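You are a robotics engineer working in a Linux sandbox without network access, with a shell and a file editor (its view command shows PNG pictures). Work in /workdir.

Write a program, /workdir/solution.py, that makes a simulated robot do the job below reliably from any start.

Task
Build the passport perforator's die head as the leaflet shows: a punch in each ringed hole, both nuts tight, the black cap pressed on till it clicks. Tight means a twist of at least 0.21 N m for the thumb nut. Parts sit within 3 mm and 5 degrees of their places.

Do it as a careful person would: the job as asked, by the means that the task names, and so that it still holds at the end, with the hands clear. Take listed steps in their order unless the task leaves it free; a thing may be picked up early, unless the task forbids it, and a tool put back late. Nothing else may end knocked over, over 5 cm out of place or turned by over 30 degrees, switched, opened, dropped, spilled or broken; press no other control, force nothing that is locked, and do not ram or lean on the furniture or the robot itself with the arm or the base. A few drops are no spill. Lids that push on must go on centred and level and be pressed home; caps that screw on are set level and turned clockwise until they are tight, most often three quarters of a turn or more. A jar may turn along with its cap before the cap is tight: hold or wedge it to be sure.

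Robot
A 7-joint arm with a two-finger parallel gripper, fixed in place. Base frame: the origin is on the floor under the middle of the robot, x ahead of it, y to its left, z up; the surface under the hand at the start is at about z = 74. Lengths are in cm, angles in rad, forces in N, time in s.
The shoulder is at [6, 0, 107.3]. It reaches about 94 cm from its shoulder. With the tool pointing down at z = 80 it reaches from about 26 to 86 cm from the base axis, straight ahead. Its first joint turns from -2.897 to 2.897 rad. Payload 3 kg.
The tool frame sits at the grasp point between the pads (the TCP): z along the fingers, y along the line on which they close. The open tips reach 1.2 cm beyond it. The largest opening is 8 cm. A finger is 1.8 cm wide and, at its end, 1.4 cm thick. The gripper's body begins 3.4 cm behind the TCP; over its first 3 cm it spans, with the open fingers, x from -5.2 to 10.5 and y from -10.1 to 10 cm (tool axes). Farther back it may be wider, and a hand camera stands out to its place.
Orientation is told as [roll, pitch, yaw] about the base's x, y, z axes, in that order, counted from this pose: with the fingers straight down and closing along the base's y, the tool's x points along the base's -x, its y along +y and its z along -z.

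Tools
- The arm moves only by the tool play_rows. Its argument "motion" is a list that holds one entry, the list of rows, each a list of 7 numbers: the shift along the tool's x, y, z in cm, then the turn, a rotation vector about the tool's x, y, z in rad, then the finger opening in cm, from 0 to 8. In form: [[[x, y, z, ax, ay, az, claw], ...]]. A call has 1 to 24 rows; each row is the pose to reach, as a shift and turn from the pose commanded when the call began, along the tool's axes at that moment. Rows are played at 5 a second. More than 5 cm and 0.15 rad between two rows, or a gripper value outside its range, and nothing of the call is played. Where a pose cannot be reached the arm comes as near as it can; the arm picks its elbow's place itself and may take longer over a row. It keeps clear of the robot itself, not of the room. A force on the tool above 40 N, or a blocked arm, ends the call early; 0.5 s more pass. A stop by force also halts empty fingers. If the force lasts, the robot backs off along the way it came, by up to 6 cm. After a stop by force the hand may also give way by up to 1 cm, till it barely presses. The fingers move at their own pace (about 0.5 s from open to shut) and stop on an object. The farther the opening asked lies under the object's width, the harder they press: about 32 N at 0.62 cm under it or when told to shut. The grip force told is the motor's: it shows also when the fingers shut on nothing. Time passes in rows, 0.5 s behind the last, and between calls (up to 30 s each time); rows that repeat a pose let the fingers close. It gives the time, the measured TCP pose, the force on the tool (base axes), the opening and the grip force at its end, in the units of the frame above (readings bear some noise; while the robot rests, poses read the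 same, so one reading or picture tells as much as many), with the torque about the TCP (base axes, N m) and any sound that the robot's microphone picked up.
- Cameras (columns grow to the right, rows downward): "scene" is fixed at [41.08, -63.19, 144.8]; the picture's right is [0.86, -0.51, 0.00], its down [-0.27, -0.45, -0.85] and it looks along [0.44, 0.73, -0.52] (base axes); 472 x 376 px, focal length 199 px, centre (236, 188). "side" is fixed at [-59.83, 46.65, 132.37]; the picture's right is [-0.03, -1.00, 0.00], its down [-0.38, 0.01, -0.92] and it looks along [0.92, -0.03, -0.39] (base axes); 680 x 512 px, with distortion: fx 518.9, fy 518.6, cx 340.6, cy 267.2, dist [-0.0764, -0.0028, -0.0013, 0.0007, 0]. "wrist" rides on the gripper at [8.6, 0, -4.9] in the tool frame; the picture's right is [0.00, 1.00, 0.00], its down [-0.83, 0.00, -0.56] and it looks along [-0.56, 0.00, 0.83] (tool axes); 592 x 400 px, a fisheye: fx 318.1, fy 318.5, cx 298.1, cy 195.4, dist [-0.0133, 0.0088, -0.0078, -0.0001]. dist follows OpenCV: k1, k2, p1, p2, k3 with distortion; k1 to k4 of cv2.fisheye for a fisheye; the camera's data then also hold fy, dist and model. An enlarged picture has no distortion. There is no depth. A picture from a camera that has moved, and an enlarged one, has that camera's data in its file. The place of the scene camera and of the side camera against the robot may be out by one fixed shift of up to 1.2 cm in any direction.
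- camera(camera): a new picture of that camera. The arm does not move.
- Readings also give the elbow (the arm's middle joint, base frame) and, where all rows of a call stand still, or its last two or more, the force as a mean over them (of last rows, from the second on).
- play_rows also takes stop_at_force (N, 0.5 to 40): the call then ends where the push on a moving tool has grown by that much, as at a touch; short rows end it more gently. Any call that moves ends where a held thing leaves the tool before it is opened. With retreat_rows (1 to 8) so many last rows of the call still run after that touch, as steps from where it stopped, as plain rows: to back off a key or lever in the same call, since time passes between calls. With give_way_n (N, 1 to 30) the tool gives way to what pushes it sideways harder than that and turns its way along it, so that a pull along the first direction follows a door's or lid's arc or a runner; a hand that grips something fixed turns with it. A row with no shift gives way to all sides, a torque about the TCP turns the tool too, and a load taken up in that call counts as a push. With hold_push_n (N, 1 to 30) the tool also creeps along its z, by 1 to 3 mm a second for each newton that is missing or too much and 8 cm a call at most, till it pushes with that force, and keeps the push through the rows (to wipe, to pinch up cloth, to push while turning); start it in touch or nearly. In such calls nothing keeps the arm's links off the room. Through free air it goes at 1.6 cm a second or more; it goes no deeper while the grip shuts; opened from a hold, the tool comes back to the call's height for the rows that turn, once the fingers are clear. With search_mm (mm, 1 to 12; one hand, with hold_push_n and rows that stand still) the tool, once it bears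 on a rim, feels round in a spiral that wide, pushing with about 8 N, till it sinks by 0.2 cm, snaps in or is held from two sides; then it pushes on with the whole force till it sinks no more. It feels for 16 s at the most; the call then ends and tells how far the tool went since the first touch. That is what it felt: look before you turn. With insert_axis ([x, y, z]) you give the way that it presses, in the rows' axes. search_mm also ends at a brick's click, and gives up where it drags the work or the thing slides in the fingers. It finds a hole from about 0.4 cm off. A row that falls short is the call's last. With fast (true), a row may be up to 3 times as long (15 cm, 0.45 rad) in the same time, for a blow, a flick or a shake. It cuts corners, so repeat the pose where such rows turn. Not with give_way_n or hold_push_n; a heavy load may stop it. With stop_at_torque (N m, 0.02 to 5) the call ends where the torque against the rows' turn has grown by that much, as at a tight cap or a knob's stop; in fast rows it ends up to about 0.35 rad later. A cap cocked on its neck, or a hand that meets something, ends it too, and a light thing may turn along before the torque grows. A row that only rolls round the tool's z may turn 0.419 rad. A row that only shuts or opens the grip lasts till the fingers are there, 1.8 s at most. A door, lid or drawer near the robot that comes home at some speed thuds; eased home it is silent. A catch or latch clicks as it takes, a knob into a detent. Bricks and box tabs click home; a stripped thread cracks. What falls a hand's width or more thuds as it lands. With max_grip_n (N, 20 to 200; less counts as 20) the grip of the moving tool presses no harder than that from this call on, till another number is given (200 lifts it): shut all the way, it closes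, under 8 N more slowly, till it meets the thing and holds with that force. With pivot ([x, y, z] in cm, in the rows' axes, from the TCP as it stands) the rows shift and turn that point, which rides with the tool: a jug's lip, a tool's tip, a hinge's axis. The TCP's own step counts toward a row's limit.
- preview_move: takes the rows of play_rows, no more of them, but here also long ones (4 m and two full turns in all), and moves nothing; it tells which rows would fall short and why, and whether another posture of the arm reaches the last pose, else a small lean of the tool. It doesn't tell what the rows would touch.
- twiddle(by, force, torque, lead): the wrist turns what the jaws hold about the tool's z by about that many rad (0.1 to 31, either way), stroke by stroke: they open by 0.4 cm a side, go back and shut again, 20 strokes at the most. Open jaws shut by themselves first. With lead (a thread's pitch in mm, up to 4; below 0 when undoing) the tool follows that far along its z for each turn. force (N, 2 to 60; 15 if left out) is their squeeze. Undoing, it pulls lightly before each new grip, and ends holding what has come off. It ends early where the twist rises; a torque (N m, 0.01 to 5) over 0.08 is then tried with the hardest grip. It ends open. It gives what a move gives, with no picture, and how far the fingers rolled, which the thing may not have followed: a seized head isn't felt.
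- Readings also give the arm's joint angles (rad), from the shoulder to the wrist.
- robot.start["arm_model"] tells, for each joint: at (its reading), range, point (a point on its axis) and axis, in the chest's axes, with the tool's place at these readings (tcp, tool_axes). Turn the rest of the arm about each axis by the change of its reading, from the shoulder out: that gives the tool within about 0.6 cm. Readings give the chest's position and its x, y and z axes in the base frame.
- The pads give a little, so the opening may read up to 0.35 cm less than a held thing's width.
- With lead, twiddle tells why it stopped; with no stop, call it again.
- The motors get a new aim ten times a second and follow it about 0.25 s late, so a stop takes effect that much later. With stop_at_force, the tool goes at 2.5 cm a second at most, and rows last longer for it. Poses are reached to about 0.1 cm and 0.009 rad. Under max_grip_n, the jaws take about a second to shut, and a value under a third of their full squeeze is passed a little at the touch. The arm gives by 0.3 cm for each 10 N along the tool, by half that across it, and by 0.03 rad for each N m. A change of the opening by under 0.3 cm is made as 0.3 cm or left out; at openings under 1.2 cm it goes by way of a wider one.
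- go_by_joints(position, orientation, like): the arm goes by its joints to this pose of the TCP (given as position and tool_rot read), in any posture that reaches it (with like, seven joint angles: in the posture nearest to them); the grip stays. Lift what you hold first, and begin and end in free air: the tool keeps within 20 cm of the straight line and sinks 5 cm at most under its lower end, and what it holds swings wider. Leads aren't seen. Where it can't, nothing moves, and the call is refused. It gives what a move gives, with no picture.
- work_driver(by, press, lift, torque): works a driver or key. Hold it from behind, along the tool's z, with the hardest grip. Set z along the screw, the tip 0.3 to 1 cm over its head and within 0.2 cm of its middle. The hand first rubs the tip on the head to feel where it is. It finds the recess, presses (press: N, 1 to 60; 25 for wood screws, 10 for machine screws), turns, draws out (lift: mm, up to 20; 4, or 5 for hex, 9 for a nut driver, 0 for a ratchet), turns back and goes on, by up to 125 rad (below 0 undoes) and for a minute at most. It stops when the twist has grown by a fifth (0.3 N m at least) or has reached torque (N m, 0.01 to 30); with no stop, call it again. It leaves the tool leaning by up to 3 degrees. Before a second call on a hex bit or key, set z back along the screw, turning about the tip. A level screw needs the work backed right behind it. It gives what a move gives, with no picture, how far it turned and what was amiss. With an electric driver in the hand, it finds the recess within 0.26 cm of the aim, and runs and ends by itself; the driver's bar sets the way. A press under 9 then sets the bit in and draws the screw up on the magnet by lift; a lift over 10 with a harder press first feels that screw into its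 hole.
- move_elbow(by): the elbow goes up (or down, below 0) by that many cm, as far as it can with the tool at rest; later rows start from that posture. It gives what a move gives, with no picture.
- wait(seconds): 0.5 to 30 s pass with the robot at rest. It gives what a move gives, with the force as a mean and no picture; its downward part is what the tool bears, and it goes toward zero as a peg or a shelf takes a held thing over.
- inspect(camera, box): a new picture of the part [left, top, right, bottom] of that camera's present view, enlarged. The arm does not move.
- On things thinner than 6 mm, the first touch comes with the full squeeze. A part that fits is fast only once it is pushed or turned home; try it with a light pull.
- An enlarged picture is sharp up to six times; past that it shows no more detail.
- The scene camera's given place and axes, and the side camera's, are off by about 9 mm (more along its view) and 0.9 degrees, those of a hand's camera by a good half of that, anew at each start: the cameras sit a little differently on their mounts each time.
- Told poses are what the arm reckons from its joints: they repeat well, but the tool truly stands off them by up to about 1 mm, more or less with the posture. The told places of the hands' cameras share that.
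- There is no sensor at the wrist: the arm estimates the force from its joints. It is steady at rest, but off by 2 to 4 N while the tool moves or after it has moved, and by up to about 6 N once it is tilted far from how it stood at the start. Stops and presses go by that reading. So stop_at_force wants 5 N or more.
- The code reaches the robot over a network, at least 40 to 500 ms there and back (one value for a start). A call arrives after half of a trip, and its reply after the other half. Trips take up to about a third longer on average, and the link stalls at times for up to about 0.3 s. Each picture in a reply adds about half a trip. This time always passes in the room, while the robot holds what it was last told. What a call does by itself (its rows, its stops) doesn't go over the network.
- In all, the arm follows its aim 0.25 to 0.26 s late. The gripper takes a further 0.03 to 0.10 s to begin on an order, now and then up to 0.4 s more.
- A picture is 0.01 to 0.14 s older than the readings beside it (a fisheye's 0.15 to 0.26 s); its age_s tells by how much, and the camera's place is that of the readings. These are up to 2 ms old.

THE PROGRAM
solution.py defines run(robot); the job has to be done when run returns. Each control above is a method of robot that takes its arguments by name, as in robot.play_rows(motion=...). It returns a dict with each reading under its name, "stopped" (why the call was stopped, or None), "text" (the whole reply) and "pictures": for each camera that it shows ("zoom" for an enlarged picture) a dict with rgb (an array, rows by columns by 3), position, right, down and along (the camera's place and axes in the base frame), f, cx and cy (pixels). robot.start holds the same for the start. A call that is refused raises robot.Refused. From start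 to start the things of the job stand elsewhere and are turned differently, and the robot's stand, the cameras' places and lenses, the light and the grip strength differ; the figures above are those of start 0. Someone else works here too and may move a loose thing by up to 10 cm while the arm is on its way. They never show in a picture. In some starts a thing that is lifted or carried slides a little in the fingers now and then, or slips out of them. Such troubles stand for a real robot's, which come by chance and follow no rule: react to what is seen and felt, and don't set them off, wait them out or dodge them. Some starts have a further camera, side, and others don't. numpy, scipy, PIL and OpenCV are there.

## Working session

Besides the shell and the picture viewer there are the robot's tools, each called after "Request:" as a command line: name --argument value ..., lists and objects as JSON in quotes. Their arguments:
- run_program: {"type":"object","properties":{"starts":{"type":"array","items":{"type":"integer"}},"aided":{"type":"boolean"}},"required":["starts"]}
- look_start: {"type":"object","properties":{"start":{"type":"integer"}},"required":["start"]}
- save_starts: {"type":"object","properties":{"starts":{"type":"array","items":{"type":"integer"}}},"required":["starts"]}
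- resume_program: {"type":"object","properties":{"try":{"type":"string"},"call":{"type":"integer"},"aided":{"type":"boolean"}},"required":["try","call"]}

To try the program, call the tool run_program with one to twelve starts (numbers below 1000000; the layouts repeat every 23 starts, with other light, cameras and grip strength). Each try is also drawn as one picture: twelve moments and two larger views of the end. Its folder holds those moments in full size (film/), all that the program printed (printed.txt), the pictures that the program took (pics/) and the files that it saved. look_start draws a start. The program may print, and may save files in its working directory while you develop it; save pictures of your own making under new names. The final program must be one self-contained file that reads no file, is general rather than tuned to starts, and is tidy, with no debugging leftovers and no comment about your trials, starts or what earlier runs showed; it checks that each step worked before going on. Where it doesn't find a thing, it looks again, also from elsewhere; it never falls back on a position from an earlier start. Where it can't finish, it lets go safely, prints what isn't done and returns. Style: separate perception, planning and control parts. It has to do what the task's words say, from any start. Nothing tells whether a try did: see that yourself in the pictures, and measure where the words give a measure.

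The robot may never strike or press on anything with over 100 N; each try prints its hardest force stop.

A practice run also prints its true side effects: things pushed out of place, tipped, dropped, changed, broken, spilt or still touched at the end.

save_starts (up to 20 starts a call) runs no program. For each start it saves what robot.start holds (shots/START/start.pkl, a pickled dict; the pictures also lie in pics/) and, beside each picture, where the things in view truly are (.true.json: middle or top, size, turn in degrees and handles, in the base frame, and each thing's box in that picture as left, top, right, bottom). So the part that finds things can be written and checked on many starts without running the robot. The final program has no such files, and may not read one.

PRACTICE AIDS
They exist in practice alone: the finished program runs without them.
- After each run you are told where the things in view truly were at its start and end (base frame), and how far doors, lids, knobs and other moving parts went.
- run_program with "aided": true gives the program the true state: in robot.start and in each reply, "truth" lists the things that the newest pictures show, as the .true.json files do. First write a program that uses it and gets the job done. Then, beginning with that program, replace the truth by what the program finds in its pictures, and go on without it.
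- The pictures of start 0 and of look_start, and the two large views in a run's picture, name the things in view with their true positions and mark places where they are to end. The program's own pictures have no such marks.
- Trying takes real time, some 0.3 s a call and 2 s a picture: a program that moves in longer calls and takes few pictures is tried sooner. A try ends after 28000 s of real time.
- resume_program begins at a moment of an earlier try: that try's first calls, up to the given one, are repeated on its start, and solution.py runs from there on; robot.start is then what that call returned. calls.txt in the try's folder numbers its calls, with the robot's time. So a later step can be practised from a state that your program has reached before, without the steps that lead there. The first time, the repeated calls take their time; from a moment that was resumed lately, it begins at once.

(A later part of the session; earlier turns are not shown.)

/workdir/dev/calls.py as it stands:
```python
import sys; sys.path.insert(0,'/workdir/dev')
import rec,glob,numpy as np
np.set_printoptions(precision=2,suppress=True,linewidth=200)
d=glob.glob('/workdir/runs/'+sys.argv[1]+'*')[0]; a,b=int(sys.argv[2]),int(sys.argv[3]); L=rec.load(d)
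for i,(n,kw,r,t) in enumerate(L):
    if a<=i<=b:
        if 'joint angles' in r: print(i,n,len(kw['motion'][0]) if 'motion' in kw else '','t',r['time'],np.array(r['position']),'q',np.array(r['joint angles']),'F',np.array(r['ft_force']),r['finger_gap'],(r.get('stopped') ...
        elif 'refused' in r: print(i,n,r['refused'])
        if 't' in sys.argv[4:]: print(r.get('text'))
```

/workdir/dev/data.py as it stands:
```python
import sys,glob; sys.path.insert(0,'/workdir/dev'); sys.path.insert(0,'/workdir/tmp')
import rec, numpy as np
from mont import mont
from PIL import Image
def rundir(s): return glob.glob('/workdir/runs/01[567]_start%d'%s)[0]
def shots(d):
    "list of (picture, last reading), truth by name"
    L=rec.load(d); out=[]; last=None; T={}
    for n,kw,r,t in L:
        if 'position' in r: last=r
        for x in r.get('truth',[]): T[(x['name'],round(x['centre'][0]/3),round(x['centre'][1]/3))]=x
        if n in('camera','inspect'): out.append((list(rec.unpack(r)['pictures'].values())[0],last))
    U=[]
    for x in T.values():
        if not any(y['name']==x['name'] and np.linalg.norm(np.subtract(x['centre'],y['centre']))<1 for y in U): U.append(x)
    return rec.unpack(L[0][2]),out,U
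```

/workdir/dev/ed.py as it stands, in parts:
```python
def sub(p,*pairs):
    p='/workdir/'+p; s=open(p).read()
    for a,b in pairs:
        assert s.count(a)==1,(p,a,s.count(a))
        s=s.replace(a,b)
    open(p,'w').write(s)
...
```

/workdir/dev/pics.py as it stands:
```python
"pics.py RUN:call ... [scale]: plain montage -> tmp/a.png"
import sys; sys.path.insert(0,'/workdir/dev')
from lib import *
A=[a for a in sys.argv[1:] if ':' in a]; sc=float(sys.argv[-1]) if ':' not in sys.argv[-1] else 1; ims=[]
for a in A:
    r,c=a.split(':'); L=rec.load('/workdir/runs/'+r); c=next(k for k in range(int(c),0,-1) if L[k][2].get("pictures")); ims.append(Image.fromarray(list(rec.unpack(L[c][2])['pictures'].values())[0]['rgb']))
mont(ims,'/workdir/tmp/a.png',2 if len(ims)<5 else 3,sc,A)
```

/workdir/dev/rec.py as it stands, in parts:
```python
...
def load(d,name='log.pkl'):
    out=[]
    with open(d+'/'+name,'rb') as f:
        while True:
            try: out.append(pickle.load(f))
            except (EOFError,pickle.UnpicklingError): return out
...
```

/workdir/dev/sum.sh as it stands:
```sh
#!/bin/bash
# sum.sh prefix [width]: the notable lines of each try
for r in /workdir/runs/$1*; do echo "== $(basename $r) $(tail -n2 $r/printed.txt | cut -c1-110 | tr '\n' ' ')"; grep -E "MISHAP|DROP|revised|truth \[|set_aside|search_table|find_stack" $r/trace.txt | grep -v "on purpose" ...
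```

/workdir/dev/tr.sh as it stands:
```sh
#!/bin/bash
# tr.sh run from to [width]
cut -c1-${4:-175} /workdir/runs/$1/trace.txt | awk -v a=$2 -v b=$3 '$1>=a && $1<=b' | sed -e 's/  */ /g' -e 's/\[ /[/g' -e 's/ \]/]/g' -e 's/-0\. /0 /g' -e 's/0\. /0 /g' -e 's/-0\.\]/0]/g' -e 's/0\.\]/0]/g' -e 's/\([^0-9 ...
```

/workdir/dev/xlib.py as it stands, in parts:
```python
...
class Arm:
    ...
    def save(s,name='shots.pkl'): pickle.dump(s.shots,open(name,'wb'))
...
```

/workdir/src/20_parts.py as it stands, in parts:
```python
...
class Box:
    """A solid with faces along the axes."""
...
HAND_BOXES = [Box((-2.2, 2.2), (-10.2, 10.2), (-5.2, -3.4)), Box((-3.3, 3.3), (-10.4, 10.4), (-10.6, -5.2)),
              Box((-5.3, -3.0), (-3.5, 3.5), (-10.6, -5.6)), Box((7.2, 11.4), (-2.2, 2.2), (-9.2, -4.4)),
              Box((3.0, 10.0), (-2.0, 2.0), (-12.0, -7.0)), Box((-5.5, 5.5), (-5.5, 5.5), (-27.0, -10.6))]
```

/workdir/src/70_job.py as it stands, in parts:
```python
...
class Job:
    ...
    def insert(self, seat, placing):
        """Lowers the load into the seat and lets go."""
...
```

Request:
resume_program --try "024_start11" --call 99 --aided false

```text
start 11: the program ran to its end; ended at 524 s after 149 calls; force stops 0; side effects: none; picture: runs/027_start11/film.png
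truly, at the start (base frame, cm): die shoe middle [41.9, 54.9, 78.5], turned -29.0 degrees; die plate middle [20.2, 66.2, 75.7], turned -52.0 degrees; punch holder middle [32.7, 47.2, 74.5], turned 131.0 degrees; backing plate middle [32.0, 72.3, 75.9], turned -104.0 degrees; die punch middle [58.7, 59.5, 75.9], turned 70.0 degrees; die punch middle [49.6, 64.6, 75.9], turned 108.0 degrees; die punch middle [57.6, 39.1, 75.9], turned -14.0 degrees; die punch middle [68.1, 16.5, 75.9], turned 16.0 degrees; die punch middle [54.9, 50.4, 75.9], turned 137.0 degrees; die punch middle [49.2, 35.4, 75.9], turned -141.0 degrees; die punch middle [52.6, 24.7, 75.9], turned -44.0 degrees; die punch middle [55.0, 33.2, 75.9], turned 116.0 degrees; urethane spring middle [71.6, 23.9, 75.2], turned -14.0 degrees; urethane spring middle [77.8, 21.8, 75.2], turned -137.0 degrees; thumb nut middle [53.8, 44.9, 74.7], turned -174.0 degrees; thumb nut middle [46.9, 28.4, 74.7], turned -122.0 degrees
truly, at the end (base frame, cm): die shoe middle [41.9, 54.9, 78.5], turned -29.0 degrees; die plate middle [41.9, 54.9, 76.1], turned -29.0 degrees; punch holder middle [32.7, 47.2, 74.5], turned 131.0 degrees; backing plate middle [32.0, 72.3, 75.9], turned -104.0 degrees; die punch middle [58.7, 59.5, 75.9], turned 70.0 degrees; die punch middle [54.0, 68.1, 75.9], turned 141.0 degrees; die punch middle [57.6, 39.1, 75.9], turned -14.0 degrees; die punch middle [68.1, 16.5, 75.9], turned 16.0 degrees; die punch middle [54.9, 50.4, 75.9], turned 137.0 degrees; die punch middle [49.2, 35.4, 75.9], turned -141.0 degrees; die punch middle [52.6, 24.7, 75.9], turned -44.0 degrees; die punch middle [55.0, 33.2, 75.9], turned 116.0 degrees; urethane spring middle [47.9, 51.4, 77.6], turned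 46.0 degrees; urethane spring middle [35.8, 58.3, 77.6], turned -74.0 degrees; thumb nut middle [53.8, 44.9, 74.7], turned -174.0 degrees; thumb nut middle [46.9, 28.4, 74.7], turned -122.0 degrees
Stopped, as dev stop. Not done: seat a punch holder (1x), seat a punch (8x), seat a backing plate (1x), seat a thumb nut (2x), run down a thumb nut (2x), tighten a thumb nut (2x), seat a cap (1x), press the cap home (1x)
calls 149 sim 524 real 312 cpu 54 drops 0 MB 223
```

```bash
cd /workdir; dev/tr.sh 026_start12 53 100 150 | grep -v -E " (chk|fingers|stack|load) " | head -40; python dev/calls.py 026_start12 41 49 | cut -c1-220
```

```text
 55 264.3 lined [.01 -.01 .27] [.06 -.02 -.01]
 56 267.6 feel e [-.02 .03 4.] stopped in row 12: the force on the tool changed b
 56 267.6 > wiggle .18
 58 277.0 feel e [.03 .02 .55] stopped in row 18: the force on the tool changed b
 58 277.0 > wiggle .18
 60 283.8 feel e [-.03 0 .55] stopped in row 5: the force on the tool changed by
 60 283.8 > wiggle .35
 62 290.8 feel e [-.01 -.01 .57] stopped in row 5: the force on the tool changed by
 62 290.8 MISHAP the die plate doesn't go home
 62 290.8 > recover None
 63 292.3 > fill die plate[0 0 1.8] 
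 63 292.3 > set_aside .
 65 297.1 went [24.38 52.53 81.39]/[2. .16 0] e [.06 .12 -.06] q [.12 2.09 -.25 -.55]
 66 302.5 feel e [.04 .05 .03] 
 66 302.5 > release 6.00
 68 305.5 > pick die plate@[25.16 50.5 74.] .
 70 314.0 went [24.34 52.3 81.35]/[-1.15 0 0] e [0 -.02 .02] q [.72 2.15 -.71 -3.42]
 71 314.0 fit die plate .88 d [.12 .15 .03] [0 0 0] err [.08 .15 .03]
 71 314.0 > take die plate@[25.28 50.65 74.03] w5.6 [24.46 52.48 75.35]/[-1.15 0 0]
 73 320.6 feel e [.01 -.06 .08] 
 75 323.5 > sight die plate[0 0 1.8]
 77 331.5 went [35.33 41.17 85.88]/[2.08 .01 0] e [-.07 .04 -.01] q [.38 2.38 -.2 -.98]
 78 331.5 = drop .45 [39.67 45.85 75.69]/[0 0 -1.06] grip [-1.95 .02 1.32]/[3.14 0 0]
 78 331.5 > insert die plate[0 0 1.8] drop .45 [39.67 45.85 75.69]/[0 0 -1.06]
 83 339.2 lined [-.02 -.03 -.02] [.01 -.01 -.03]
 84 342.2 feel e [0 -.01 5.06] stopped in row 11: the force on the tool changed b
 84 342.2 > wiggle .18
 86 352.6 feel e [.04 .04 .02] 
 86 352.6 > release 6.75
 88 355.2 > confirm die plate[0 0 1.8] die plate@[39.71 45.88 76.16]
 89 355.2 fit die plate .88 d [.01 .01 -.01] [0 0 0] err [-.02 .03 -.02]
41 play_rows 2 t 227.7 [38.75 47.52 84.63] q [ 0.99  0.45  0.    2.06 -0.22  0.7  -0.91] F [-2.   1.4 -5.5] 5.59 
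42 play_rows 24 t 233.5 [38.73 47.6  79.29] q [ 0.99  0.57  0.    2.05 -0.24  0.6  -0.89] F [0.8 2.  0.4] 5.59 
43 play_rows 3 t 235.0 [38.71 47.59 79.29] q [ 0.98  0.57  0.    2.05 -0.24  0.61 -0.89] F [-0.3 -1.  -2.9] 5.59 stopped in row 3: the force on the tool changed by as much as was aske
44 play_rows 21 t 240.1 [38.68 47.6  79.27] q [ 0.98  0.57  0.01  2.05 -0.24  0.6  -0.89] F [-1.4  0.2  2.4] 5.59 
45 play_rows 5 t 241.8 [38.66 47.55 79.29] q [ 0.98  0.57  0.01  2.05 -0.24  0.61 -0.89] F [-0.1  0.7 -3. ] 5.59 stopped in row 4: the force on the tool changed by as much as was aske
46 play_rows 21 t 247.0 [38.66 47.59 79.26] q [ 0.98  0.57  0.01  2.05 -0.24  0.6  -0.89] F [-1.9  0.4  2.1] 5.59 
47 play_rows 5 t 248.7 [38.69 47.59 79.27] q [ 0.97  0.57  0.01  2.05 -0.24  0.6  -0.89] F [-0.9 -0.3 -0.8] 5.59 stopped in row 4: the force on the tool changed by as much as was aske
48 play_rows 21 t 253.8 [38.68 47.61 79.26] q [ 0.97  0.57  0.01  2.05 -0.25  0.6  -0.88] F [-1.7  0.7  1.7] 5.59 
49 play_rows 5 t 255.7 [38.69 47.59 79.26] q [ 0.97  0.56  0.01  2.05 -0.25  0.6  -0.88] F [-2.6  1.8 -2.8] 5.59 stopped in row 5: the force on the tool changed by as much as was aske
```

```bash
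cd /workdir; dev/sum.sh 027 200; dev/tr.sh 027_start11 0 200 150 | grep -v -E " (chk|fingers|stack|load|went|lined|fit) " | head -60
```

```text
== 027_start11 Stopped, as dev stop. Not done: seat a punch holder (1x), seat a punch (8x), seat a backing plate (1x), seat a calls 149 sim 524 real 312 cpu 54 drops 0 MB 223 
12 revised: gone punch@[49.61 64.61 74.] | new spring@[44.91 58.71 75.]T1.57 err | missing ['punch']
12 truth []
21 new | missing ['punch']
21 truth []
21 > search_table
59 new | missing ['punch']
59 truth []
68 > set_aside .
105 MISHAP the spring doesn't go home
119 MISHAP the spring doesn't go home
120 > set_aside .
 1 .0 > recover None
 3 219.2 > look_round [35.76 58.32 86.93]
 12 235.3 revised: gone punch@[49.61 64.61 74.] | new spring@[44.91 58.71 75.]T1.57 err | missing ['punch']
 12 235.3 truth []
 12 235.3 > look_round [41.87 54.96 73.95] 12.00
 21 263.2 revised: gone | new | missing ['punch']
 21 263.2 truth []
 21 263.2 > search_table
 46 298.5 swung
 48 302.6 swung
 50 305.0 swung
 52 306.8 swung
 54 308.5 swung
 56 310.9 swung
 58 312.7 swung
 59 312.7 revised: gone | new | missing ['punch']
 59 312.7 truth []
 59 312.7 > fill spring[7. 0 2.4] 
 59 312.7 > pick spring@[44.95 58.7 75.]T1.57 .
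 59 312.7 > pick spring@[44.95 58.7 75.]T1.57 .
 62 341.8 swung
 64 341.8 > take spring@[45.03 58.77 75.]T1.57 w3.2 [46.44 59.24 75.5]/[-2.01 0 0]
 66 351.4 feel e [-.04 .04 -.01] 
 68 354.3 > sight spring[7. 0 2.4]
 68 354.3 = None grip [-1.04 -1.02 .5]/[-1.53 .41 -.41]
 68 354.3 > set_aside .
 71 365.2 feel e [.05 .02 -.05] 
 71 365.2 > release 6.00
 73 367.6 > pick spring@[45.48 41.26 75.]T1.57 .
 77 382.0 swung
 80 383.5 > take spring@[45.37 41.25 75.]T1.57 w2.0 [45.57 41.26 75.97]/[.01 -.39 0]
 82 390.2 feel e [-.08 -.02 .01] 
 84 392.6 > sight spring[7. 0 2.4]
 88 405.1 swung
 94 410.0 = drop .00 [35.72 58.35 78.94]/[.88 0 0] grip [.19 .01 1.26]/[-.76 -.75 1.45]
 94 410.0 > insert spring[7. 0 2.4] drop .00 [35.72 58.35 78.94]/[.88 0 0]
 99 416.9 feel e [-.01 .01 6.36] stopped in row 6: the force on the tool changed by
 99 416.9 > wiggle .18
 101 423.0 feel e [-.01 .04 6.34] stopped in row 3: the force on the tool changed by
 101 423.0 > wiggle .18
 103 429.1 feel e [-.05 -.02 6.33] stopped in row 3: the force on the tool changed by
 103 429.1 > wiggle .35
 105 435.1 feel e [.02 0 6.34] stopped in row 3: the force on the tool changed by
 105 435.1 MISHAP the spring doesn't go home
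 105 435.1 > recover None
 106 436.1 > fill spring[7. 0 2.4] 
 106 436.1 > sight spring[7. 0 2.4]
 109 437.8 = drop .00 [35.73 58.34 78.93]/[.88 0 0] grip [.22 0 1.23]/[-.76 -.73 1.44]
 109 437.8 > insert spring[7. 0 2.4] drop .00 [35.73 58.34 78.93]/[.88 0 0]
 113 443.5 feel e [.03 -.05 6.38] stopped in row 6: the force on the tool changed by
 113 443.5 > wiggle .18
 115 449.6 feel e [0 .04 6.37] stopped in row 3: the force on the tool changed by
 115 449.6 > wiggle .18
 117 455.7 feel e [-.04 -.02 6.35] stopped in row 3: the force on the tool changed by
 117 455.7 > wiggle .35
 119 461.8 feel e [.09 -.04 6.38] stopped in row 3: the force on the tool changed by
 119 461.8 MISHAP the spring doesn't go home
 119 461.8 > recover None
 120 462.6 > fill spring[7. 0 2.4] 
 120 462.6 > set_aside .
```

```bash
cd /workdir; cat dev/lib.py | head -40; cat > tmp/e1.py <<'E'
# where post tops have been in the tool frame at the end of calls, all runs
import sys,glob,pickle,os,re
sys.path.insert(0,'dev')
import numpy as np, rec
from scipy.spatial.transform import Rotation as Ro
out=[]
for d in sorted(glob.glob('runs/0*_start*')):
    if not os.path.exists(d+'/log.pkl'): continue
    shoe=None
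    with open(d+'/log.pkl','rb') as f:
        i=-1
        while True:
            try: e=pickle.load(f)
            except Exception: break
            i+=1; r=e[2]
            for x in r.get('truth') or []:
                if x['name']=='die shoe': shoe=x
            if shoe is None or 'position' not in r: continue
            R=Ro.from_euler('xyz',r['tool_rot']).as_matrix()@np.diag([-1,1,-1.])
            a=np.radians(shoe['turn'] if 'turn' in shoe else shoe['yaw'])
            for s in(-7,7):
                p=np.array([shoe['centre'][0]+s*np.cos(a),shoe['centre'][1]+s*np.sin(a),83.0])
                l=R.T@(p-r['position'])
                if l[2]<-3.0 and abs(l[1])<11 and -7<l[0]<12: out.append((d[5:],i,*l,bool(r.get('stopped'))))
pickle.dump(out,open('tmp/posts.pkl','wb')); print(len(out))
E
python - <<'E'
import pickle,sys
sys.path.insert(0,'/workdir/dev')
e=pickle.load(open('/workdir/runs/026_start12/log.pkl','rb'))
print([x for x in e[2].get('truth',[])][:1])
E
```

```text
"dev: the program's modules plus helpers"
import sys,glob,time,pickle; sys.path.insert(0,'/workdir/dev')
from data import *
for _f in sorted(glob.glob('/workdir/src/[1-9]*.py')): exec(compile(open(_f).read(),_f,'exec'))
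np.set_printoptions(precision=3,suppress=True,linewidth=200)
def toolpose(r): return Pose(r['position'],Rotation.from_euler('xyz',r['tool_rot']).as_matrix()@FINGERS_DOWN)
def survey(s,cal=True):
    st,S,T=shots(rundir(s)); m=Mount(toolpose(st),st['pictures']['wrist']); V=[View(p,toolpose(r),r['finger_gap'],m) for p,r in S]; spots=None
    if cal:
        f='/workdir/tmp/cal%d.pkl'%s
        try: p,R,spots=pickle.load(open(f,'rb')); m.pose=Pose(p,R)
        except FileNotFoundError: spots=calibrate(m,V[:24]); pickle.dump((m.pose.p,m.pose.R,spots),open(f,'wb'))
    return st,V,T,m,spots
NAME={'die shoe':SHOE,'die plate':DIE_PLATE,'punch holder':HOLDER,'backing plate':BACKING_PLATE,'die punch':PUNCH,'urethane spring':SPRING,'thumb nut':NUT,'strike cap':CAP,'punch block':BLOCK,'die plate rest':REST}
def err(t,T):
    mid=t.pose(UP*(4.5 if t.shape is SHOE else t.shape.height/2)); c=[mid-x['centre'] for x in T if NAME.get(x['name']) is t.shape]
    return min(c,key=np.linalg.norm) if c else None
def dump_things(L): return [(t.shape.name,t.pose.p,t.pose.R) for t in L]
def load_things(L):
    S={s.name:s for s in list(NAME.values())+[LEAFLET]}; return [Thing(S[n],Pose(p,R)) for n,p,R in L]
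def scene(s):
    st,V,T,m,spots=survey(s); L,p,R,b=pickle.load(open('/workdir/tmp/scene%d.pkl'%s,'rb')); m.pose=Pose(p,R); m.balance=b
    return st,V,T,m,load_things(L)
def draw(view,things,scale=2,box=None,col=(255,0,255)):
    im=cv2.resize(view.rgb,None,fx=scale,fy=scale,interpolation=cv2.INTER_CUBIC)
    for t in things:
        S=Sighting(view,t.shape,t.pose,[o for o in things if o is not t])
        for u in (S.pixels+.5)*scale-.5: cv2.circle(im,(int(u[0]*16),int(u[1]*16)),12,col,-1,cv2.LINE_AA,4)
    if box is not None:
        c,h=box; u=((view.pixels(np.array(c,float))+.5)*scale).astype(int); h=int(h*scale); im=cv2.copyMakeBorder(im,h,h,h,h,cv2.BORDER_CONSTANT)[max(0,u[1]):u[1]+2*h,max(0,u[0]):u[0]+2*h]
    return Image.fromarray(im)
def best_view(V,c):
    c=np.array(c,float); return min((v for v in V if v.lens.covers(v.pixels(c),60) and v.shows(c[None])[0]),key=lambda v:np.linalg.norm(v.camera.p-c))
[{'name': 'die shoe', 'centre': [39.7, 45.7, 78.5], 'size': [18.0, 8.0, 9.0], 'yaw': -61.0, 'tilt': 0, 'foot_top_z': [74.0, 83.0]}]
```

```bash
cd /workdir; time python tmp/e1.py; python - <<'E'
import pickle,numpy as np
import matplotlib; matplotlib.use('Agg')
E
python - <<'E'
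import pickle,numpy as np
o=pickle.load(open('/workdir/tmp/posts.pkl','rb'))
A=np.array([x[2:5] for x in o])
for x0 in np.arange(-7,12,0.5):
    m=(A[:,0]>=x0)&(A[:,0]<x0+.5)&(abs(A[:,1])<2)
    if m.any():
        i=np.flatnonzero(m)[A[m,2].argmin()]; print('%5.1f n%4d deepest'%(x0,m.sum()),np.round(A[i],2),o[i][0],o[i][1],o[i][5])
E
```

```text
288
 -7.0 n   3 deepest [-6.99  0.83 -5.32] 023_start9 213 False
 -4.5 n  13 deepest [-4.25  0.03 -4.41] 026_start12 59 False
  3.5 n   2 deepest [ 3.55 -0.13 -4.64] 024_start10 57 False
  4.0 n   2 deepest [ 4.41  0.18 -5.47] 018_start2 52 False
  4.5 n  22 deepest [ 4.64  0.06 -6.34] 020_start2 53 False
  5.0 n  14 deepest [ 5.18  0.13 -5.53] 026_start12 86 False
  5.5 n  30 deepest [ 5.98 -0.14 -5.74] 021_start19 52 False
  6.0 n  24 deepest [ 6.12 -0.11 -5.64] 023_start9 71 False
  6.5 n   2 deepest [ 6.79  0.96 -4.08] 023_start22 55 False
real	0m5.695s
user	0m0.980s
sys	0m0.950s
Traceback (most recent call last):
  File "<stdin>", line 2, in <module>
ModuleNotFoundError: No module named 'matplotlib'
```

```bash
cd /workdir; ls runs/026_start12/film/; python - <<'E'
from PIL import Image
import glob
f=sorted(glob.glob('/workdir/runs/026_start12/film/*'))
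print(Image.open(f[0]).size)
ims=[Image.open(x).convert('RGB') for x in f[5:9]]
w,h=ims[0].size
o=Image.new('RGB',(2*w,2*h))
for i,im in enumerate(ims): o.paste(im,(i%2*w,i//2*h))
o.thumbnail((1300,1000)); o.save('/workdir/tmp/a.png')
E
```

```text
00_112s.png
01_128s.png
02_138s.png
03_165s.png
04_185s.png
05_210s.png
06_223s.png
07_249s.png
08_277s.png
09_312s.png
10_329s.png
11_359s.png
(640, 400)
```

View /workdir/tmp/a.png

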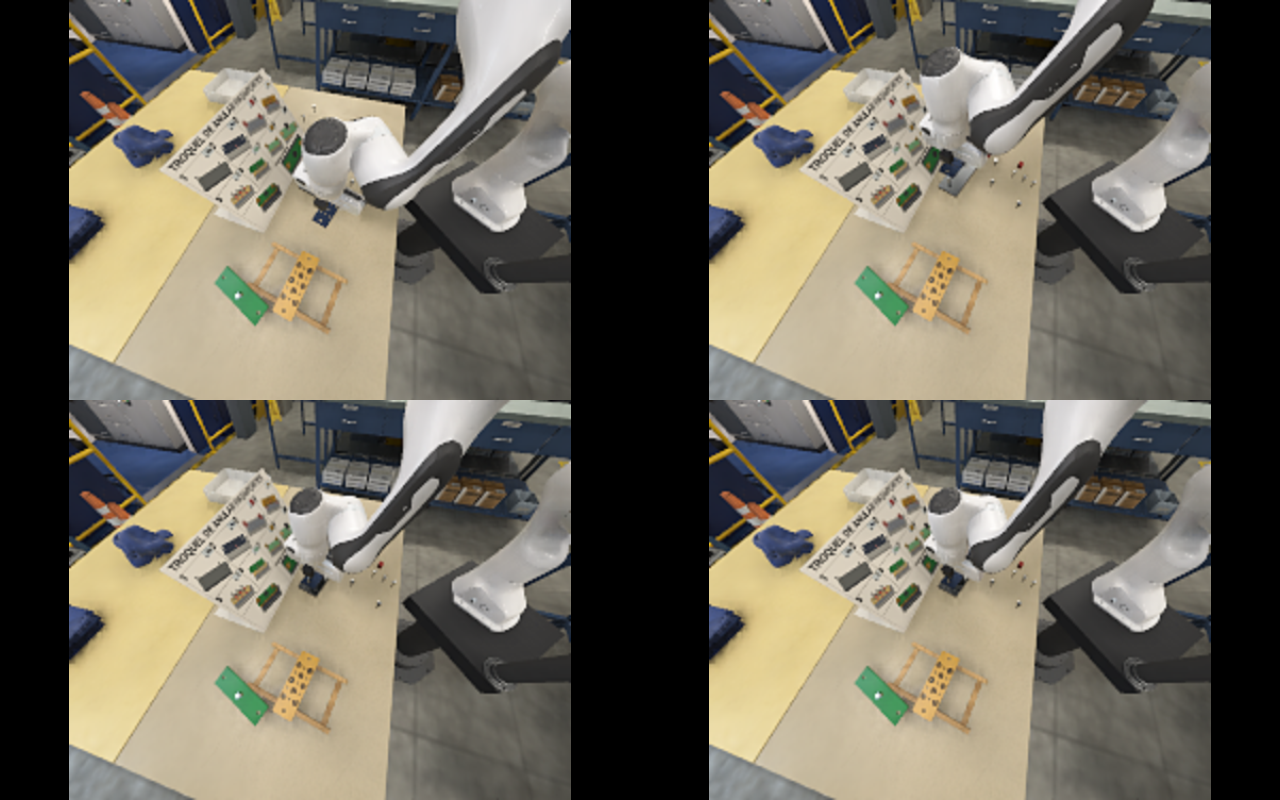

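```bash
cd /workdir; python - <<'E'
import sys; sys.path.insert(0,'dev')
from ed import *
sub('src/20_parts.py',("Box((-5.3, -3.0), (-3.5, 3.5), (-10.6, -5.6))","Box((-5.3, -2.2), (-3.5, 3.5), (-10.6, -4.3))"))
E
dev/tr.sh 027_start11 84 149 170 | grep -E " (load|stack|went|=|lined|fit|take|release|MISHAP|confirm) "; python dev/pics.py 027_start11:93 027_start11:94 027_start11:109 1
```

```text
 89 406.4 went [34.79 58.39 86.91]/[-3.13 1.18 0] e [.01 -.01 -.07] q [-.08 1.9 -1.5 -.67]
 91 406.4 load spring .85 d [.16 -.01 -.14] [0 .01 0] err 
 91 406.4 load spring .85 d [.16 .01 -.14] [0 .01 0] err 
 91 406.4 load spring .94 d [.25 0 -.44] [-.02 -.23 -.01] err 
 91 406.4 fit stack .63 d [-.06 -.04 .01] [0 0 0] err 
 91 406.4 stack die shoe [41.81 54.92 74.01] 2.629 err 
 91 406.4 stack die shoe [41.8 54.89 74.] 2.631 err 
 92 410.0 went [34.71 58.96 87.63]/[2.45 .95 -.04] e [-.08 -.04 -.06] q [.02 1.44 -.86 -.74]
 94 410.0 load spring .90 d [0 0 .01] [.01 .01 0] err 
 94 410.0 load spring .91 d [0 0 -.01] [0 0 0] err 
 94 410.0 load spring .78 d [0 0 .04] [.05 .06 0] err 
 94 410.0 fit stack .64 d [.03 .03 .05] [0 0 0] err 
 94 410.0 stack die shoe [41.83 54.91 74.05] 2.627 err 
 94 410.0 stack die shoe [41.82 54.91 74.04] 2.627 err 
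 94 410.0 = drop .00 [35.72 58.35 78.94]/[.88 0 0] grip [.19 .01 1.26]/[-.76 -.75 1.45]
 98 415.1 lined [.03 -.01 .13] [.02 0 0]
 105 435.1 MISHAP the spring doesn't go home
 107 437.8 went [34.82 59.04 87.66]/[2.47 .97 0] e [-.01 -.03 -.04] q [.03 1.4 -.86 -.77]
 109 437.8 load spring .11 d [-.01 0 .02] [-.01 -.01 0] err 
 109 437.8 load spring .13 d [-.01 .01 .03] [-.01 0 0] err 
 109 437.8 load spring .92 d [-.01 0 .04] [-.02 0 0] err 
 109 437.8 fit stack .65 d [.01 0 .04] [0 0 0] err 
 109 437.8 stack die shoe [41.83 54.9 74.04] 2.627 err 
 109 437.8 stack die shoe [41.83 54.9 74.03] 2.627 err 
 109 437.8 = drop .00 [35.73 58.34 78.93]/[.88 0 0] grip [.22 0 1.23]/[-.76 -.73 1.44]
 112 441.7 lined [.01 .02 .29] [-.01 .03 -.04]
 119 461.8 MISHAP the spring doesn't go home
 121 462.6 load spring .28 d [.01 -.01 -.02] [-.01 0 .01] err 
 121 462.6 load spring .90 d [.01 0 -.01] [0 0 0] err 
 121 462.6 load spring .76 d [.02 -.01 -.04] [.04 .05 .01] err 
 122 468.3 went [13.92 57.71 83.02]/[2.72 .96 -.02] e [0 -.02 -.02] q [.18 1.7 -.92 -.54]
 123 473.5 > release 6.00
 127 482.7 went [15.07 57.26 82.28]/[2.72 0 0] e [.09 -.03 -.02] q [.04 2.1 -.04 -1.29]
 128 482.7 fit spring .28 d [.07 .08 0] [0 0 0] err 
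 128 482.7 > take spring@[15.04 57.37 74.] w2.0 [15.04 57.37 76.3]/[2.72 0 0]
 133 495.4 went [35.64 58.29 87.02]/[2.37 0 0] e [-.05 -.01 .01] q [-.07 1.81 .05 -1.29]
 135 495.4 load spring .76 d [-.38 .36 .06] [0 0 0] err 
 135 495.4 load spring .76 d [-.41 .32 .06] [0 0 0] err 
 135 495.4 load spring .61 d [.77 -.57 1.06] [-.33 -.38 -.03] err 
 135 495.4 fit stack .75 d [.04 .07 -.07] [0 0 .01] err 
 135 495.4 stack die shoe [41.86 54.97 73.93] 2.634 err 
 135 495.4 stack die shoe [41.86 54.94 73.94] 2.633 err 
 135 495.4 = drop 1.50 [35.75 58.35 76.34]/[0 0 1.06] grip [-.51 .01 2.32]/[1.31 0 0]
 139 500.3 lined [0 .01 .11] [-.02 .03 -.04]
 144 518.0 > release 5.10
 146 520.4 > confirm spring[7. 0 2.4] spring@[35.78 58.31 77.82]
 147 520.4 fit stack .74 d [.04 -.02 -.06] [0 0 0] err 
 147 520.4 stack die shoe [41.9 54.92 73.94] 2.632 err 
 147 520.4 fit spring .82 d [-.01 -.02 -.02] [0 0 0] err 
```

View /workdir/tmp/a.png

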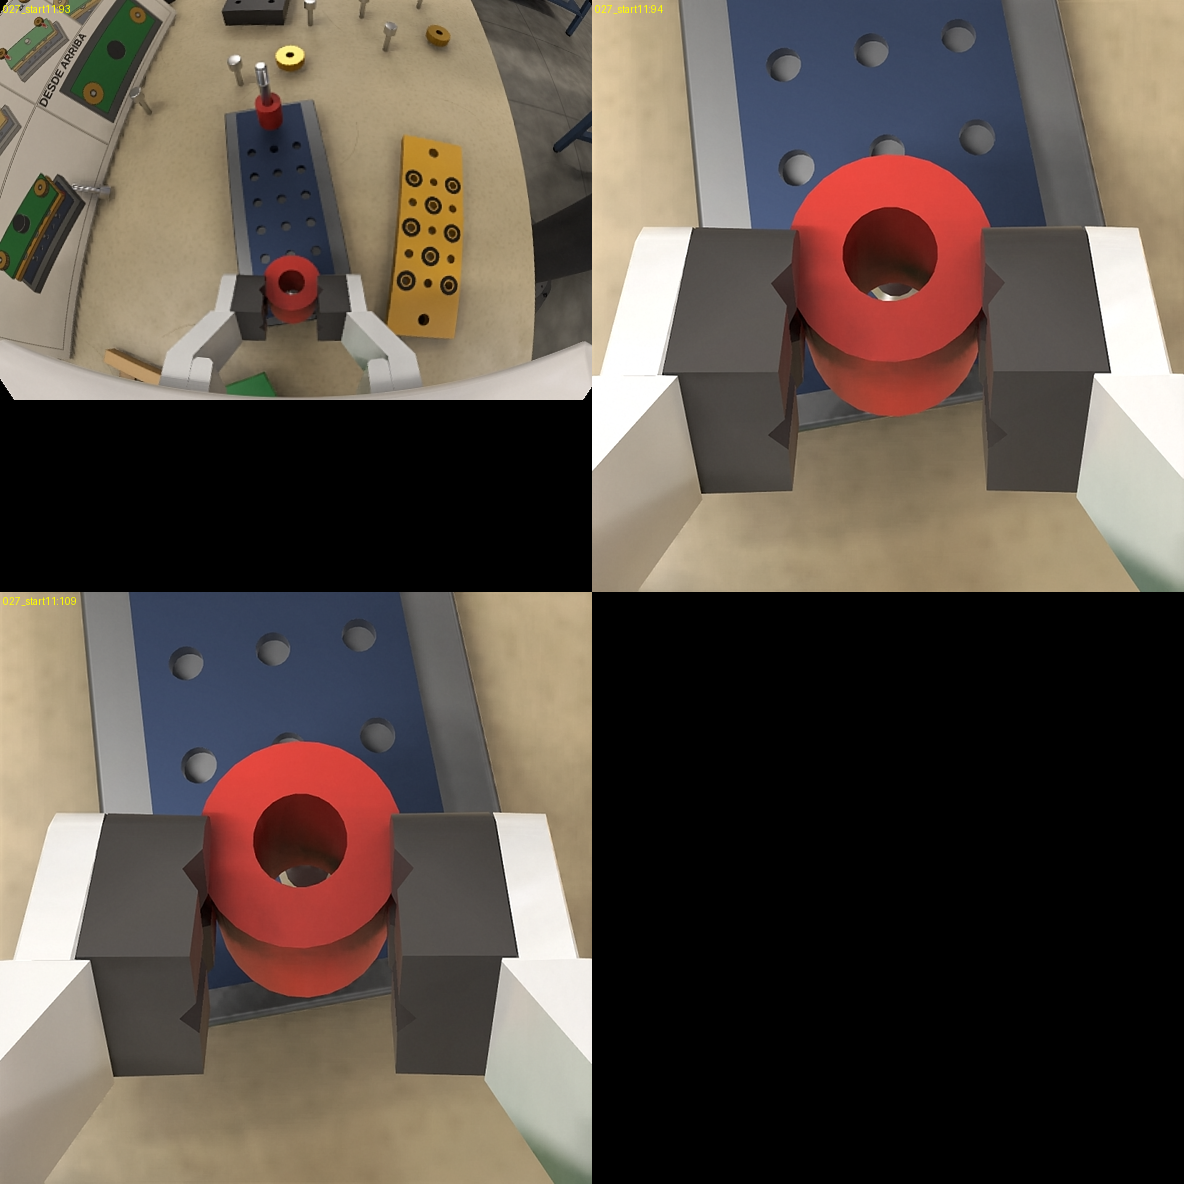

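```bash
cd /workdir; cat src/35_fit.py
```

```text
def edge_field(rgb):
    """For each pixel, how clearly an edge runs there: the doubled angle's cosine and sine."""
    smooth = cv2.GaussianBlur(rgb.astype(np.float32), (0, 0), 0.7)
    dx, dy = (cv2.Sobel(smooth, -1, *order, scale=1 / 8) for order in ((1, 0), (0, 1)))
    total = np.ones((1, 3), np.float32)
    xx, yy, xy = (cv2.transform(product, total) for product in (dx * dx, dy * dy, dx * dy))
    level = 2 * cv2.GaussianBlur(xx + yy, (0, 0), 2.0) + 12.0
    return cv2.merge([(xx - yy) / level, 2 * xy / level])


def sample(image, pixels, method=cv2.INTER_LINEAR):
    """The image's values at a table of pixels."""
    return cv2.remap(image, pixels.astype(np.float32), None, method)


class Sighting:
    """A thing's edges as one view would show them, less what the hand and other things hide."""

    def __init__(self, view, shape, pose, others):
        self.view, self.shape, self.pose = view, shape, pose
        self.others = [other for other in others if other.pose.distance(pose) < other.shape.radius + shape.radius + 12]
        eye = view.camera.p
        points, ways = shape.outline(pose.inverse()(eye))
        world = pose(points)
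        seen = self.shows(world)
        self.share = seen.mean()
        self.points = points[seen]
        self.pixels = view.pixels(world[seen])
        self.along = unit(view.pixels(pose(self.points + 0.01 * ways[seen])) - self.pixels)
        self.across = np.c_[-self.along[:, 1], self.along[:, 0]]
        self.scale = view.lens.focal[0] / np.linalg.norm(pose(UP * shape.height / 2) - eye)

    def shows(self, points):
        hidden = [other.hides(points, self.view.camera.p) for other in self.others]
        return self.view.shows(points, self.shape) & ~np.any(hidden, axis=0)

    def colours(self, points):
        """The picture's colours at those of the points that show."""
        columns, rows = np.rint(self.view.pixels(points[self.shows(points)])).astype(int).T
        return self.view.rgb[rows, columns] * self.view.mount.balance

    def agreement(self, shifts, turns, blur):
        """For each nudge of the pose, the summed edge response; edges are smeared by blur (cm)."""
        back = self.view.camera.inverse()
        arms = (self.points @ self.pose.R.T) @ (back.R @ turns).transpose(0, 2, 1)
        pixels = self.view.lens.pixels(arms + back(self.pose.p + shifts)[:, None])
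        low = np.clip(self.pixels.min(0) - 4 * blur * self.scale - 12, 0, None).astype(int)
        high = (self.pixels.max(0) + 4 * blur * self.scale + 12).astype(int)
        shrink = max(1, int(blur * self.scale / 1.5))
        crop = self.view.rgb[low[1]:high[1], low[0]:high[0]]
        crop = cv2.resize(crop, None, fx=1 / shrink, fy=1 / shrink, interpolation=cv2.INTER_AREA)
        smear = max(0.5, blur * self.scale / shrink)
        field = cv2.GaussianBlur(edge_field(crop), (0, 0), smear) * np.hypot(1, smear / 0.9)
        found = sample(field, (pixels - low + 0.5) / shrink - 0.5)
        x, y = self.across.T
        return np.minimum(found[..., 0] * (x * x - y * y) + found[..., 1] * (2 * x * y), 1).sum(1)

    def nearest_edges(self, reach):
        """For each point, whether the picture has an edge within reach (cm), and its pixel."""
        span = max(2.5, reach * self.scale)
        steps = np.arange(-np.ceil(span) - 3, np.ceil(span) + 3.1, 0.5)
        across = self.pixels[:, None] + steps[:, None] * self.across[:, None]
        profile = sum(sample(self.view.rgb, across + k * self.along[:, None], cv2.INTER_CUBIC).astype(np.float32)
                      for k in (-1.5, -0.5, 0.5, 1.5)) / 4
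        slope = np.linalg.norm(gaussian_filter1d(profile, 1.9, axis=1, order=1), axis=2) * 2
        before, here, after = slope[:, :-2], slope[:, 1:-1], slope[:, 2:]
        merit = ((here >= before) & (here > after) & (here > 2)) * np.sqrt(here) * np.exp(-1.4 * (steps[1:-1] / span) ** 2)
        best = np.arange(len(merit)), merit.argmax(1)
        bend = np.minimum(before[best] - 2 * here[best] + after[best], -1e-6)
        offsets = steps[1:-1][best[1]] + 0.25 * (before[best] - after[best]) / bend
        return merit[best] > 0, self.pixels + offsets[:, None] * self.across

    def equations(self, reach):
        """A row for each edge found: how its miss grows with nudges of the thing and the mount, and the miss."""
        found, edges = self.nearest_edges(reach)
        camera = self.view.camera
        local = camera.inverse()(self.pose(self.points))
        moved = np.array([self.view.lens.pixels(local + 1e-3 * axis) for axis in np.eye(3)])
        pull = ((moved - self.pixels) * self.across).sum(2).T / 1e-3
        push = pull @ camera.R.T
        misses = ((self.pixels - edges) * self.across).sum(1)
        rows = np.c_[push, np.cross(self.points @ self.pose.R.T, push), -pull, np.cross(pull, local), misses]
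        return rows[found] / (0.3 + 0.25 * reach * self.scale)


def robust_step(slopes, misses, start):
    """The step that shrinks most misses and keeps start + step small."""
    step = np.zeros(len(start))
    for _ in range(4):
        weights = 0.25 / (1 + (misses + slopes @ step) ** 2)
        weighted = slopes.T * weights
        step = -np.linalg.solve(weighted @ slopes + np.eye(len(start)), weighted @ misses + start)
    return step


class Matcher:
    """Fits a shape to views.

    A doubt is six spreads: shifts and turns along the given axes, about a pivot that lies by
    the given offset from the thing's origin.
    """

    def __init__(self, shape, views, others=(), axes=np.eye(3), pivot=np.zeros(3)):
        self.shape, self.views, self.others = shape, views, others
        self.axes = np.kron(np.eye(2), axes)
        self.axes[:3, 3:] = np.cross(pivot, axes.T).T

    def sightings(self, pose):
        middle = pose(UP * self.shape.height / 2)
        near = [view for view in self.views
                if view.lens.covers(view.pixels(middle), -self.shape.radius * view.lens.focal[0] / view.camera.distance(pose))]
        found = [Sighting(view, self.shape, pose, self.others) for view in near]
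        found = sorted((s for s in found if len(s.points) > 7), key=lambda s: -s.scale * s.share)
        return found[:7]

    def evidence(self, pose):
        """How many outline points the views bear out, and how many they should show."""
        sightings = self.sightings(pose)
        found = sum(s.agreement(np.zeros((1, 3)), np.eye(3)[None], 0.03)[0] for s in sightings)
        return found, sum(len(s.points) for s in sightings) + 5

    def best(self, poses):
        """The pose that accounts for most edges, earlier ones first, and its support, from about 0 to 1."""
        found, expected = np.array([self.evidence(pose) for pose in poses]).T
        k = np.argmax(found - 0.3 * expected - 0.01 * expected.max() * np.arange(len(poses)))
        return poses[k], found[k] / expected[k]

    def paint(self, pose):
        """How much of the thing's body shows in its colour."""
        colours = np.vstack([np.zeros((0, 3))] + [s.colours(pose(self.shape.core)) for s in self.sightings(pose)])
        return self.shape.paint(colours).sum() / (len(colours) + 5) if self.shape.paint else 1.0

    def search(self, pose, doubt, tries=400):
        """The best pose within a few doubts: rounds of ever closer random nudges."""
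        random = np.random.default_rng(0)
        doubt = np.array(doubt, float)
        lever = max(self.shape.radius, self.shape.height / 2)
        size = max(doubt[:3].max(), lever * doubt[3:].max() / 2)
        best, share = np.zeros((1, 6)), 1.0
        while share * size > 0.05:
            centre = pose.nudged(self.axes @ best[0])
            sightings = self.sightings(centre)
            nudges = np.vstack([best, best[np.arange(tries) % len(best)] + random.normal(size=(tries, 6)) * doubt * share])
            nudges = np.clip(nudges, -3 * doubt, 3 * doubt)
            relative = (nudges - best[0]) @ self.axes.T
            turns = Rotation.from_rotvec(relative[:, 3:]).as_matrix()
            score = sum((s.agreement(relative[:, :3], turns, 0.45 * share * size + 0.03) for s in sightings), np.zeros(len(nudges)))
            best = nudges[np.argsort(-score, kind="stable")[:12]]
            share *= 0.62
        return pose.nudged(self.axes @ best[0])

    def equations(self, pose, reach):
        return np.vstack([np.zeros((0, 13))] + [s.equations(reach) for s in self.sightings(pose)])

    def refine(self, pose, doubt, reaches=(0.15, 0.08, 0.04), start=None):
        """The pose that lays the outline on the nearest edges; the doubt counts from the given pose."""
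        basis = self.axes * np.array(doubt, float)
        nudge = np.zeros(6)
        if start is not None:
            nudge = np.linalg.pinv(basis) @ np.r_[start.p - pose.p, turn_vector(start.R @ pose.R.T)]
        for reach in reaches:
            rows = self.equations(pose.nudged(basis @ nudge), reach)
            nudge += robust_step(rows[:, :6] @ basis, rows[:, 12], nudge)
        return pose.nudged(basis @ nudge)

    def fit(self, pose, doubt):
        """The fitted pose and its support."""
        return self.best([self.refine(pose, doubt, start=start) for start in (pose, self.search(pose, doubt))])


def adjust(mount, views, things, doubt):
    """Corrects the mount, by the fingers and by things that stand on the table, and the things' places with it."""
    level = np.array([0.3, 0.3, 0, 0, 0, 0.03])
    fingers = finger_fronts(views[0].gap)
    for reach in (0.35, 0.25, 0.15, 0.1, 0.06):
        blocks = [Matcher(thing.shape, views, [t for t in things if t is not thing]).equations(thing.pose, reach)
                  for thing in things]
        on_hand = np.vstack([Sighting(view, fingers, view.tool, []).equations(min(reach, 0.2)) for view in views[::2]])
        rows = np.vstack(blocks + [on_hand])
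        slopes = np.c_[rows[:, 6:12] * doubt, block_diag(*(block[:, :6] * level for block in blocks), on_hand[:, :0])]
        steps = robust_step(slopes, rows[:, 12], np.zeros(slopes.shape[1])).reshape(-1, 6)
        mount.pose = mount.pose @ Pose.of(steps[0] * doubt)
        for thing, step in zip(things, steps[1:]):
            thing.pose = thing.pose.nudged(step * level)
```

```bash
cd /workdir; cat dev/corpus.py | head -30; sed -n '/^class Outlook/,/^def calibrate/p' src/30_views.py | head -60
```

```text
"revise states of earlier tries as offline cases"
from lib import *
_L={}
def log(run):
    if run not in _L: _L.clear(); _L[run]=rec.load('/workdir/runs/'+run)
    return _L[run]
def states(run,kind='revise'): return [s for s in rec.load('/workdir/runs/'+run,'states.pkl') if s['kind']==kind]
def rebuild(run,S):
    L=log(run); m=Mount(toolpose(L[0][2]),rec.unpack(L[1][2])['pictures']['wrist']); m.pose=Pose(*S['mount'][:2]); m.balance=S['mount'][2]
    sc=Scene(); sc.things=load_things(S['things']); sc.seated=[sc.things[i] for i in S['seated']]; sc.table=TableTop.__new__(TableTop); vars(sc.table).update(S['table'])
    if 'cloud' not in S['table']:
        g=np.stack(np.meshgrid(*[np.arange(a,b,.4) for a,b in zip(sc.table.low,sc.table.high)]),-1).reshape(-1,2); g=g[(g@sc.table.outline[:,:2].T+sc.table.outline[:,2]).max(1)<0]; g=np.vstack([g[ConvexHull(g).vertices],g[::11]]); sc.table.cloud=np.c_[g,np.full(len(g),TABLE)]
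    load=None
    if S['load']: t,p,R,w=S['load']; load=Load(load_things([t])[0],Pose(p,R),w); sc.held=[load.thing]
    V=[]; T=[]
    for c in S.get('views',[]):
        last=[r for n,kw,r,t in L[:c] if 'position' in r][-1]; V.append(View(list(rec.unpack(L[c][2])['pictures'].values())[0],toolpose(last),last['finger_gap'],m,load))
        for x in L[c][2].get('truth') or []:
            if not any(y['name']==x['name'] and np.linalg.norm(np.subtract(y['centre'],x['centre']))<.3 for y in T): T.append(x)
    return sc,V,T,m
def unknown(sc,T):
    "true things that the scene doesn't have"
    return [x for x in T if x['name'] in NAME and NAME[x['name']] is not SHOE and not any(np.linalg.norm(t.middle-x['centre'])<.6 for t in sc.all(NAME[x['name']]))]
class Outlook:
    """What the wrist camera can see from a pose of the hand, past the fingers and their load."""

    def __init__(self, tool, gap, mount, load=None):
        self.tool, self.gap, self.mount, self.lens = tool, gap, mount, mount.lens
        self.carried = [Thing(load.thing.shape, tool @ load.grip)] if load else []

    @property
    def camera(self):
        return self.tool @ self.mount.pose

    def pixels(self, points):
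        return self.lens.pixels(self.camera.inverse()(points))

    def shows(self, points, shape=None):
        """Which points are in the picture; a load doesn't hide those of its own shape."""
        local = self.tool.inverse()(points)
        hidden = [box.blocks(local, self.mount.pose.p - local, -0.03) for box in finger_boxes(self.gap) + HAND_BOXES[:1]]
        hidden += [thing.hides(points, self.camera.p, 0.08) for thing in self.carried if thing.shape is not shape]
        return self.lens.covers(self.pixels(points)) & ~np.any(hidden, axis=0)


class View(Outlook):
    """An outlook with its picture."""

    def __init__(self, picture, *outlook):
        super().__init__(*outlook)
        self.rgb = np.ascontiguousarray(picture["rgb"])
        self.lens = Lens(picture)

    def cover(self, clouds):
        """A mask of the pixels that convex bodies cover, each given by points."""
        mask = np.zeros(self.rgb.shape[:2], np.uint8)
        for local in map(self.camera.inverse(), clouds):
            ahead = local[unit(local)[:, 2] > 0.3]
            if len(ahead):
                corners = unit(ahead[cv2.convexHull((ahead[:, :2] / ahead[:, 2:]).astype(np.float32), returnPoints=False)[:, 0]])
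                rim = np.linspace(corners, np.roll(corners, -1, axis=0), 10, axis=1).reshape(-1, 3)
                cv2.fillPoly(mask, [np.rint(self.lens.pixels(rim)).astype(np.int32)], 1)
        return mask

    def uncovered(self, things=()):
        """A mask of the pixels that neither the hand nor the things cover."""
        fingers = [self.tool(box.grown(0.25).surface(0.5)) for box in finger_boxes(self.gap)]
        return 1 - self.cover(fingers + [thing.cloud() for thing in [*things, *self.carried]])

    def without(self, things, table):
        """A copy of the view in which all that the things, the table or the room account for has the table's colour."""
        colours = self.rgb * self.mount.balance
        known = np.maximum(TABLE_PAINT(colours), 1 - cv2.erode(self.cover([table.cloud]), np.ones((15, 15), np.uint8)))
        solids = [(thing, solid) for thing in things for solid in thing.shape.solids]
        for thing, solid in sorted(solids, key=lambda pair: pair[0].pose(pair[1].surface(2.0))[:, 2].max()):
            paint, margin = thing.shape.paint, 1.0 if thing.shape is LEAFLET else 0.2
            inside, near = (self.cover([thing.pose(solid.grown(grow).surface(1.0))]) > 0 for grow in (-0.15, margin))
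            known[inside] = 0
            known[near] = np.max([known[near], *(paint(colours[near] * light) for light in (0.8, 1.8))], axis=0) if paint else 1
        view = copy.copy(self)
        view.rgb = np.clip(self.rgb + (TABLE_COLOUR - colours) / self.mount.balance * known[..., None], 0, 255).astype(np.uint8)
        return view
```

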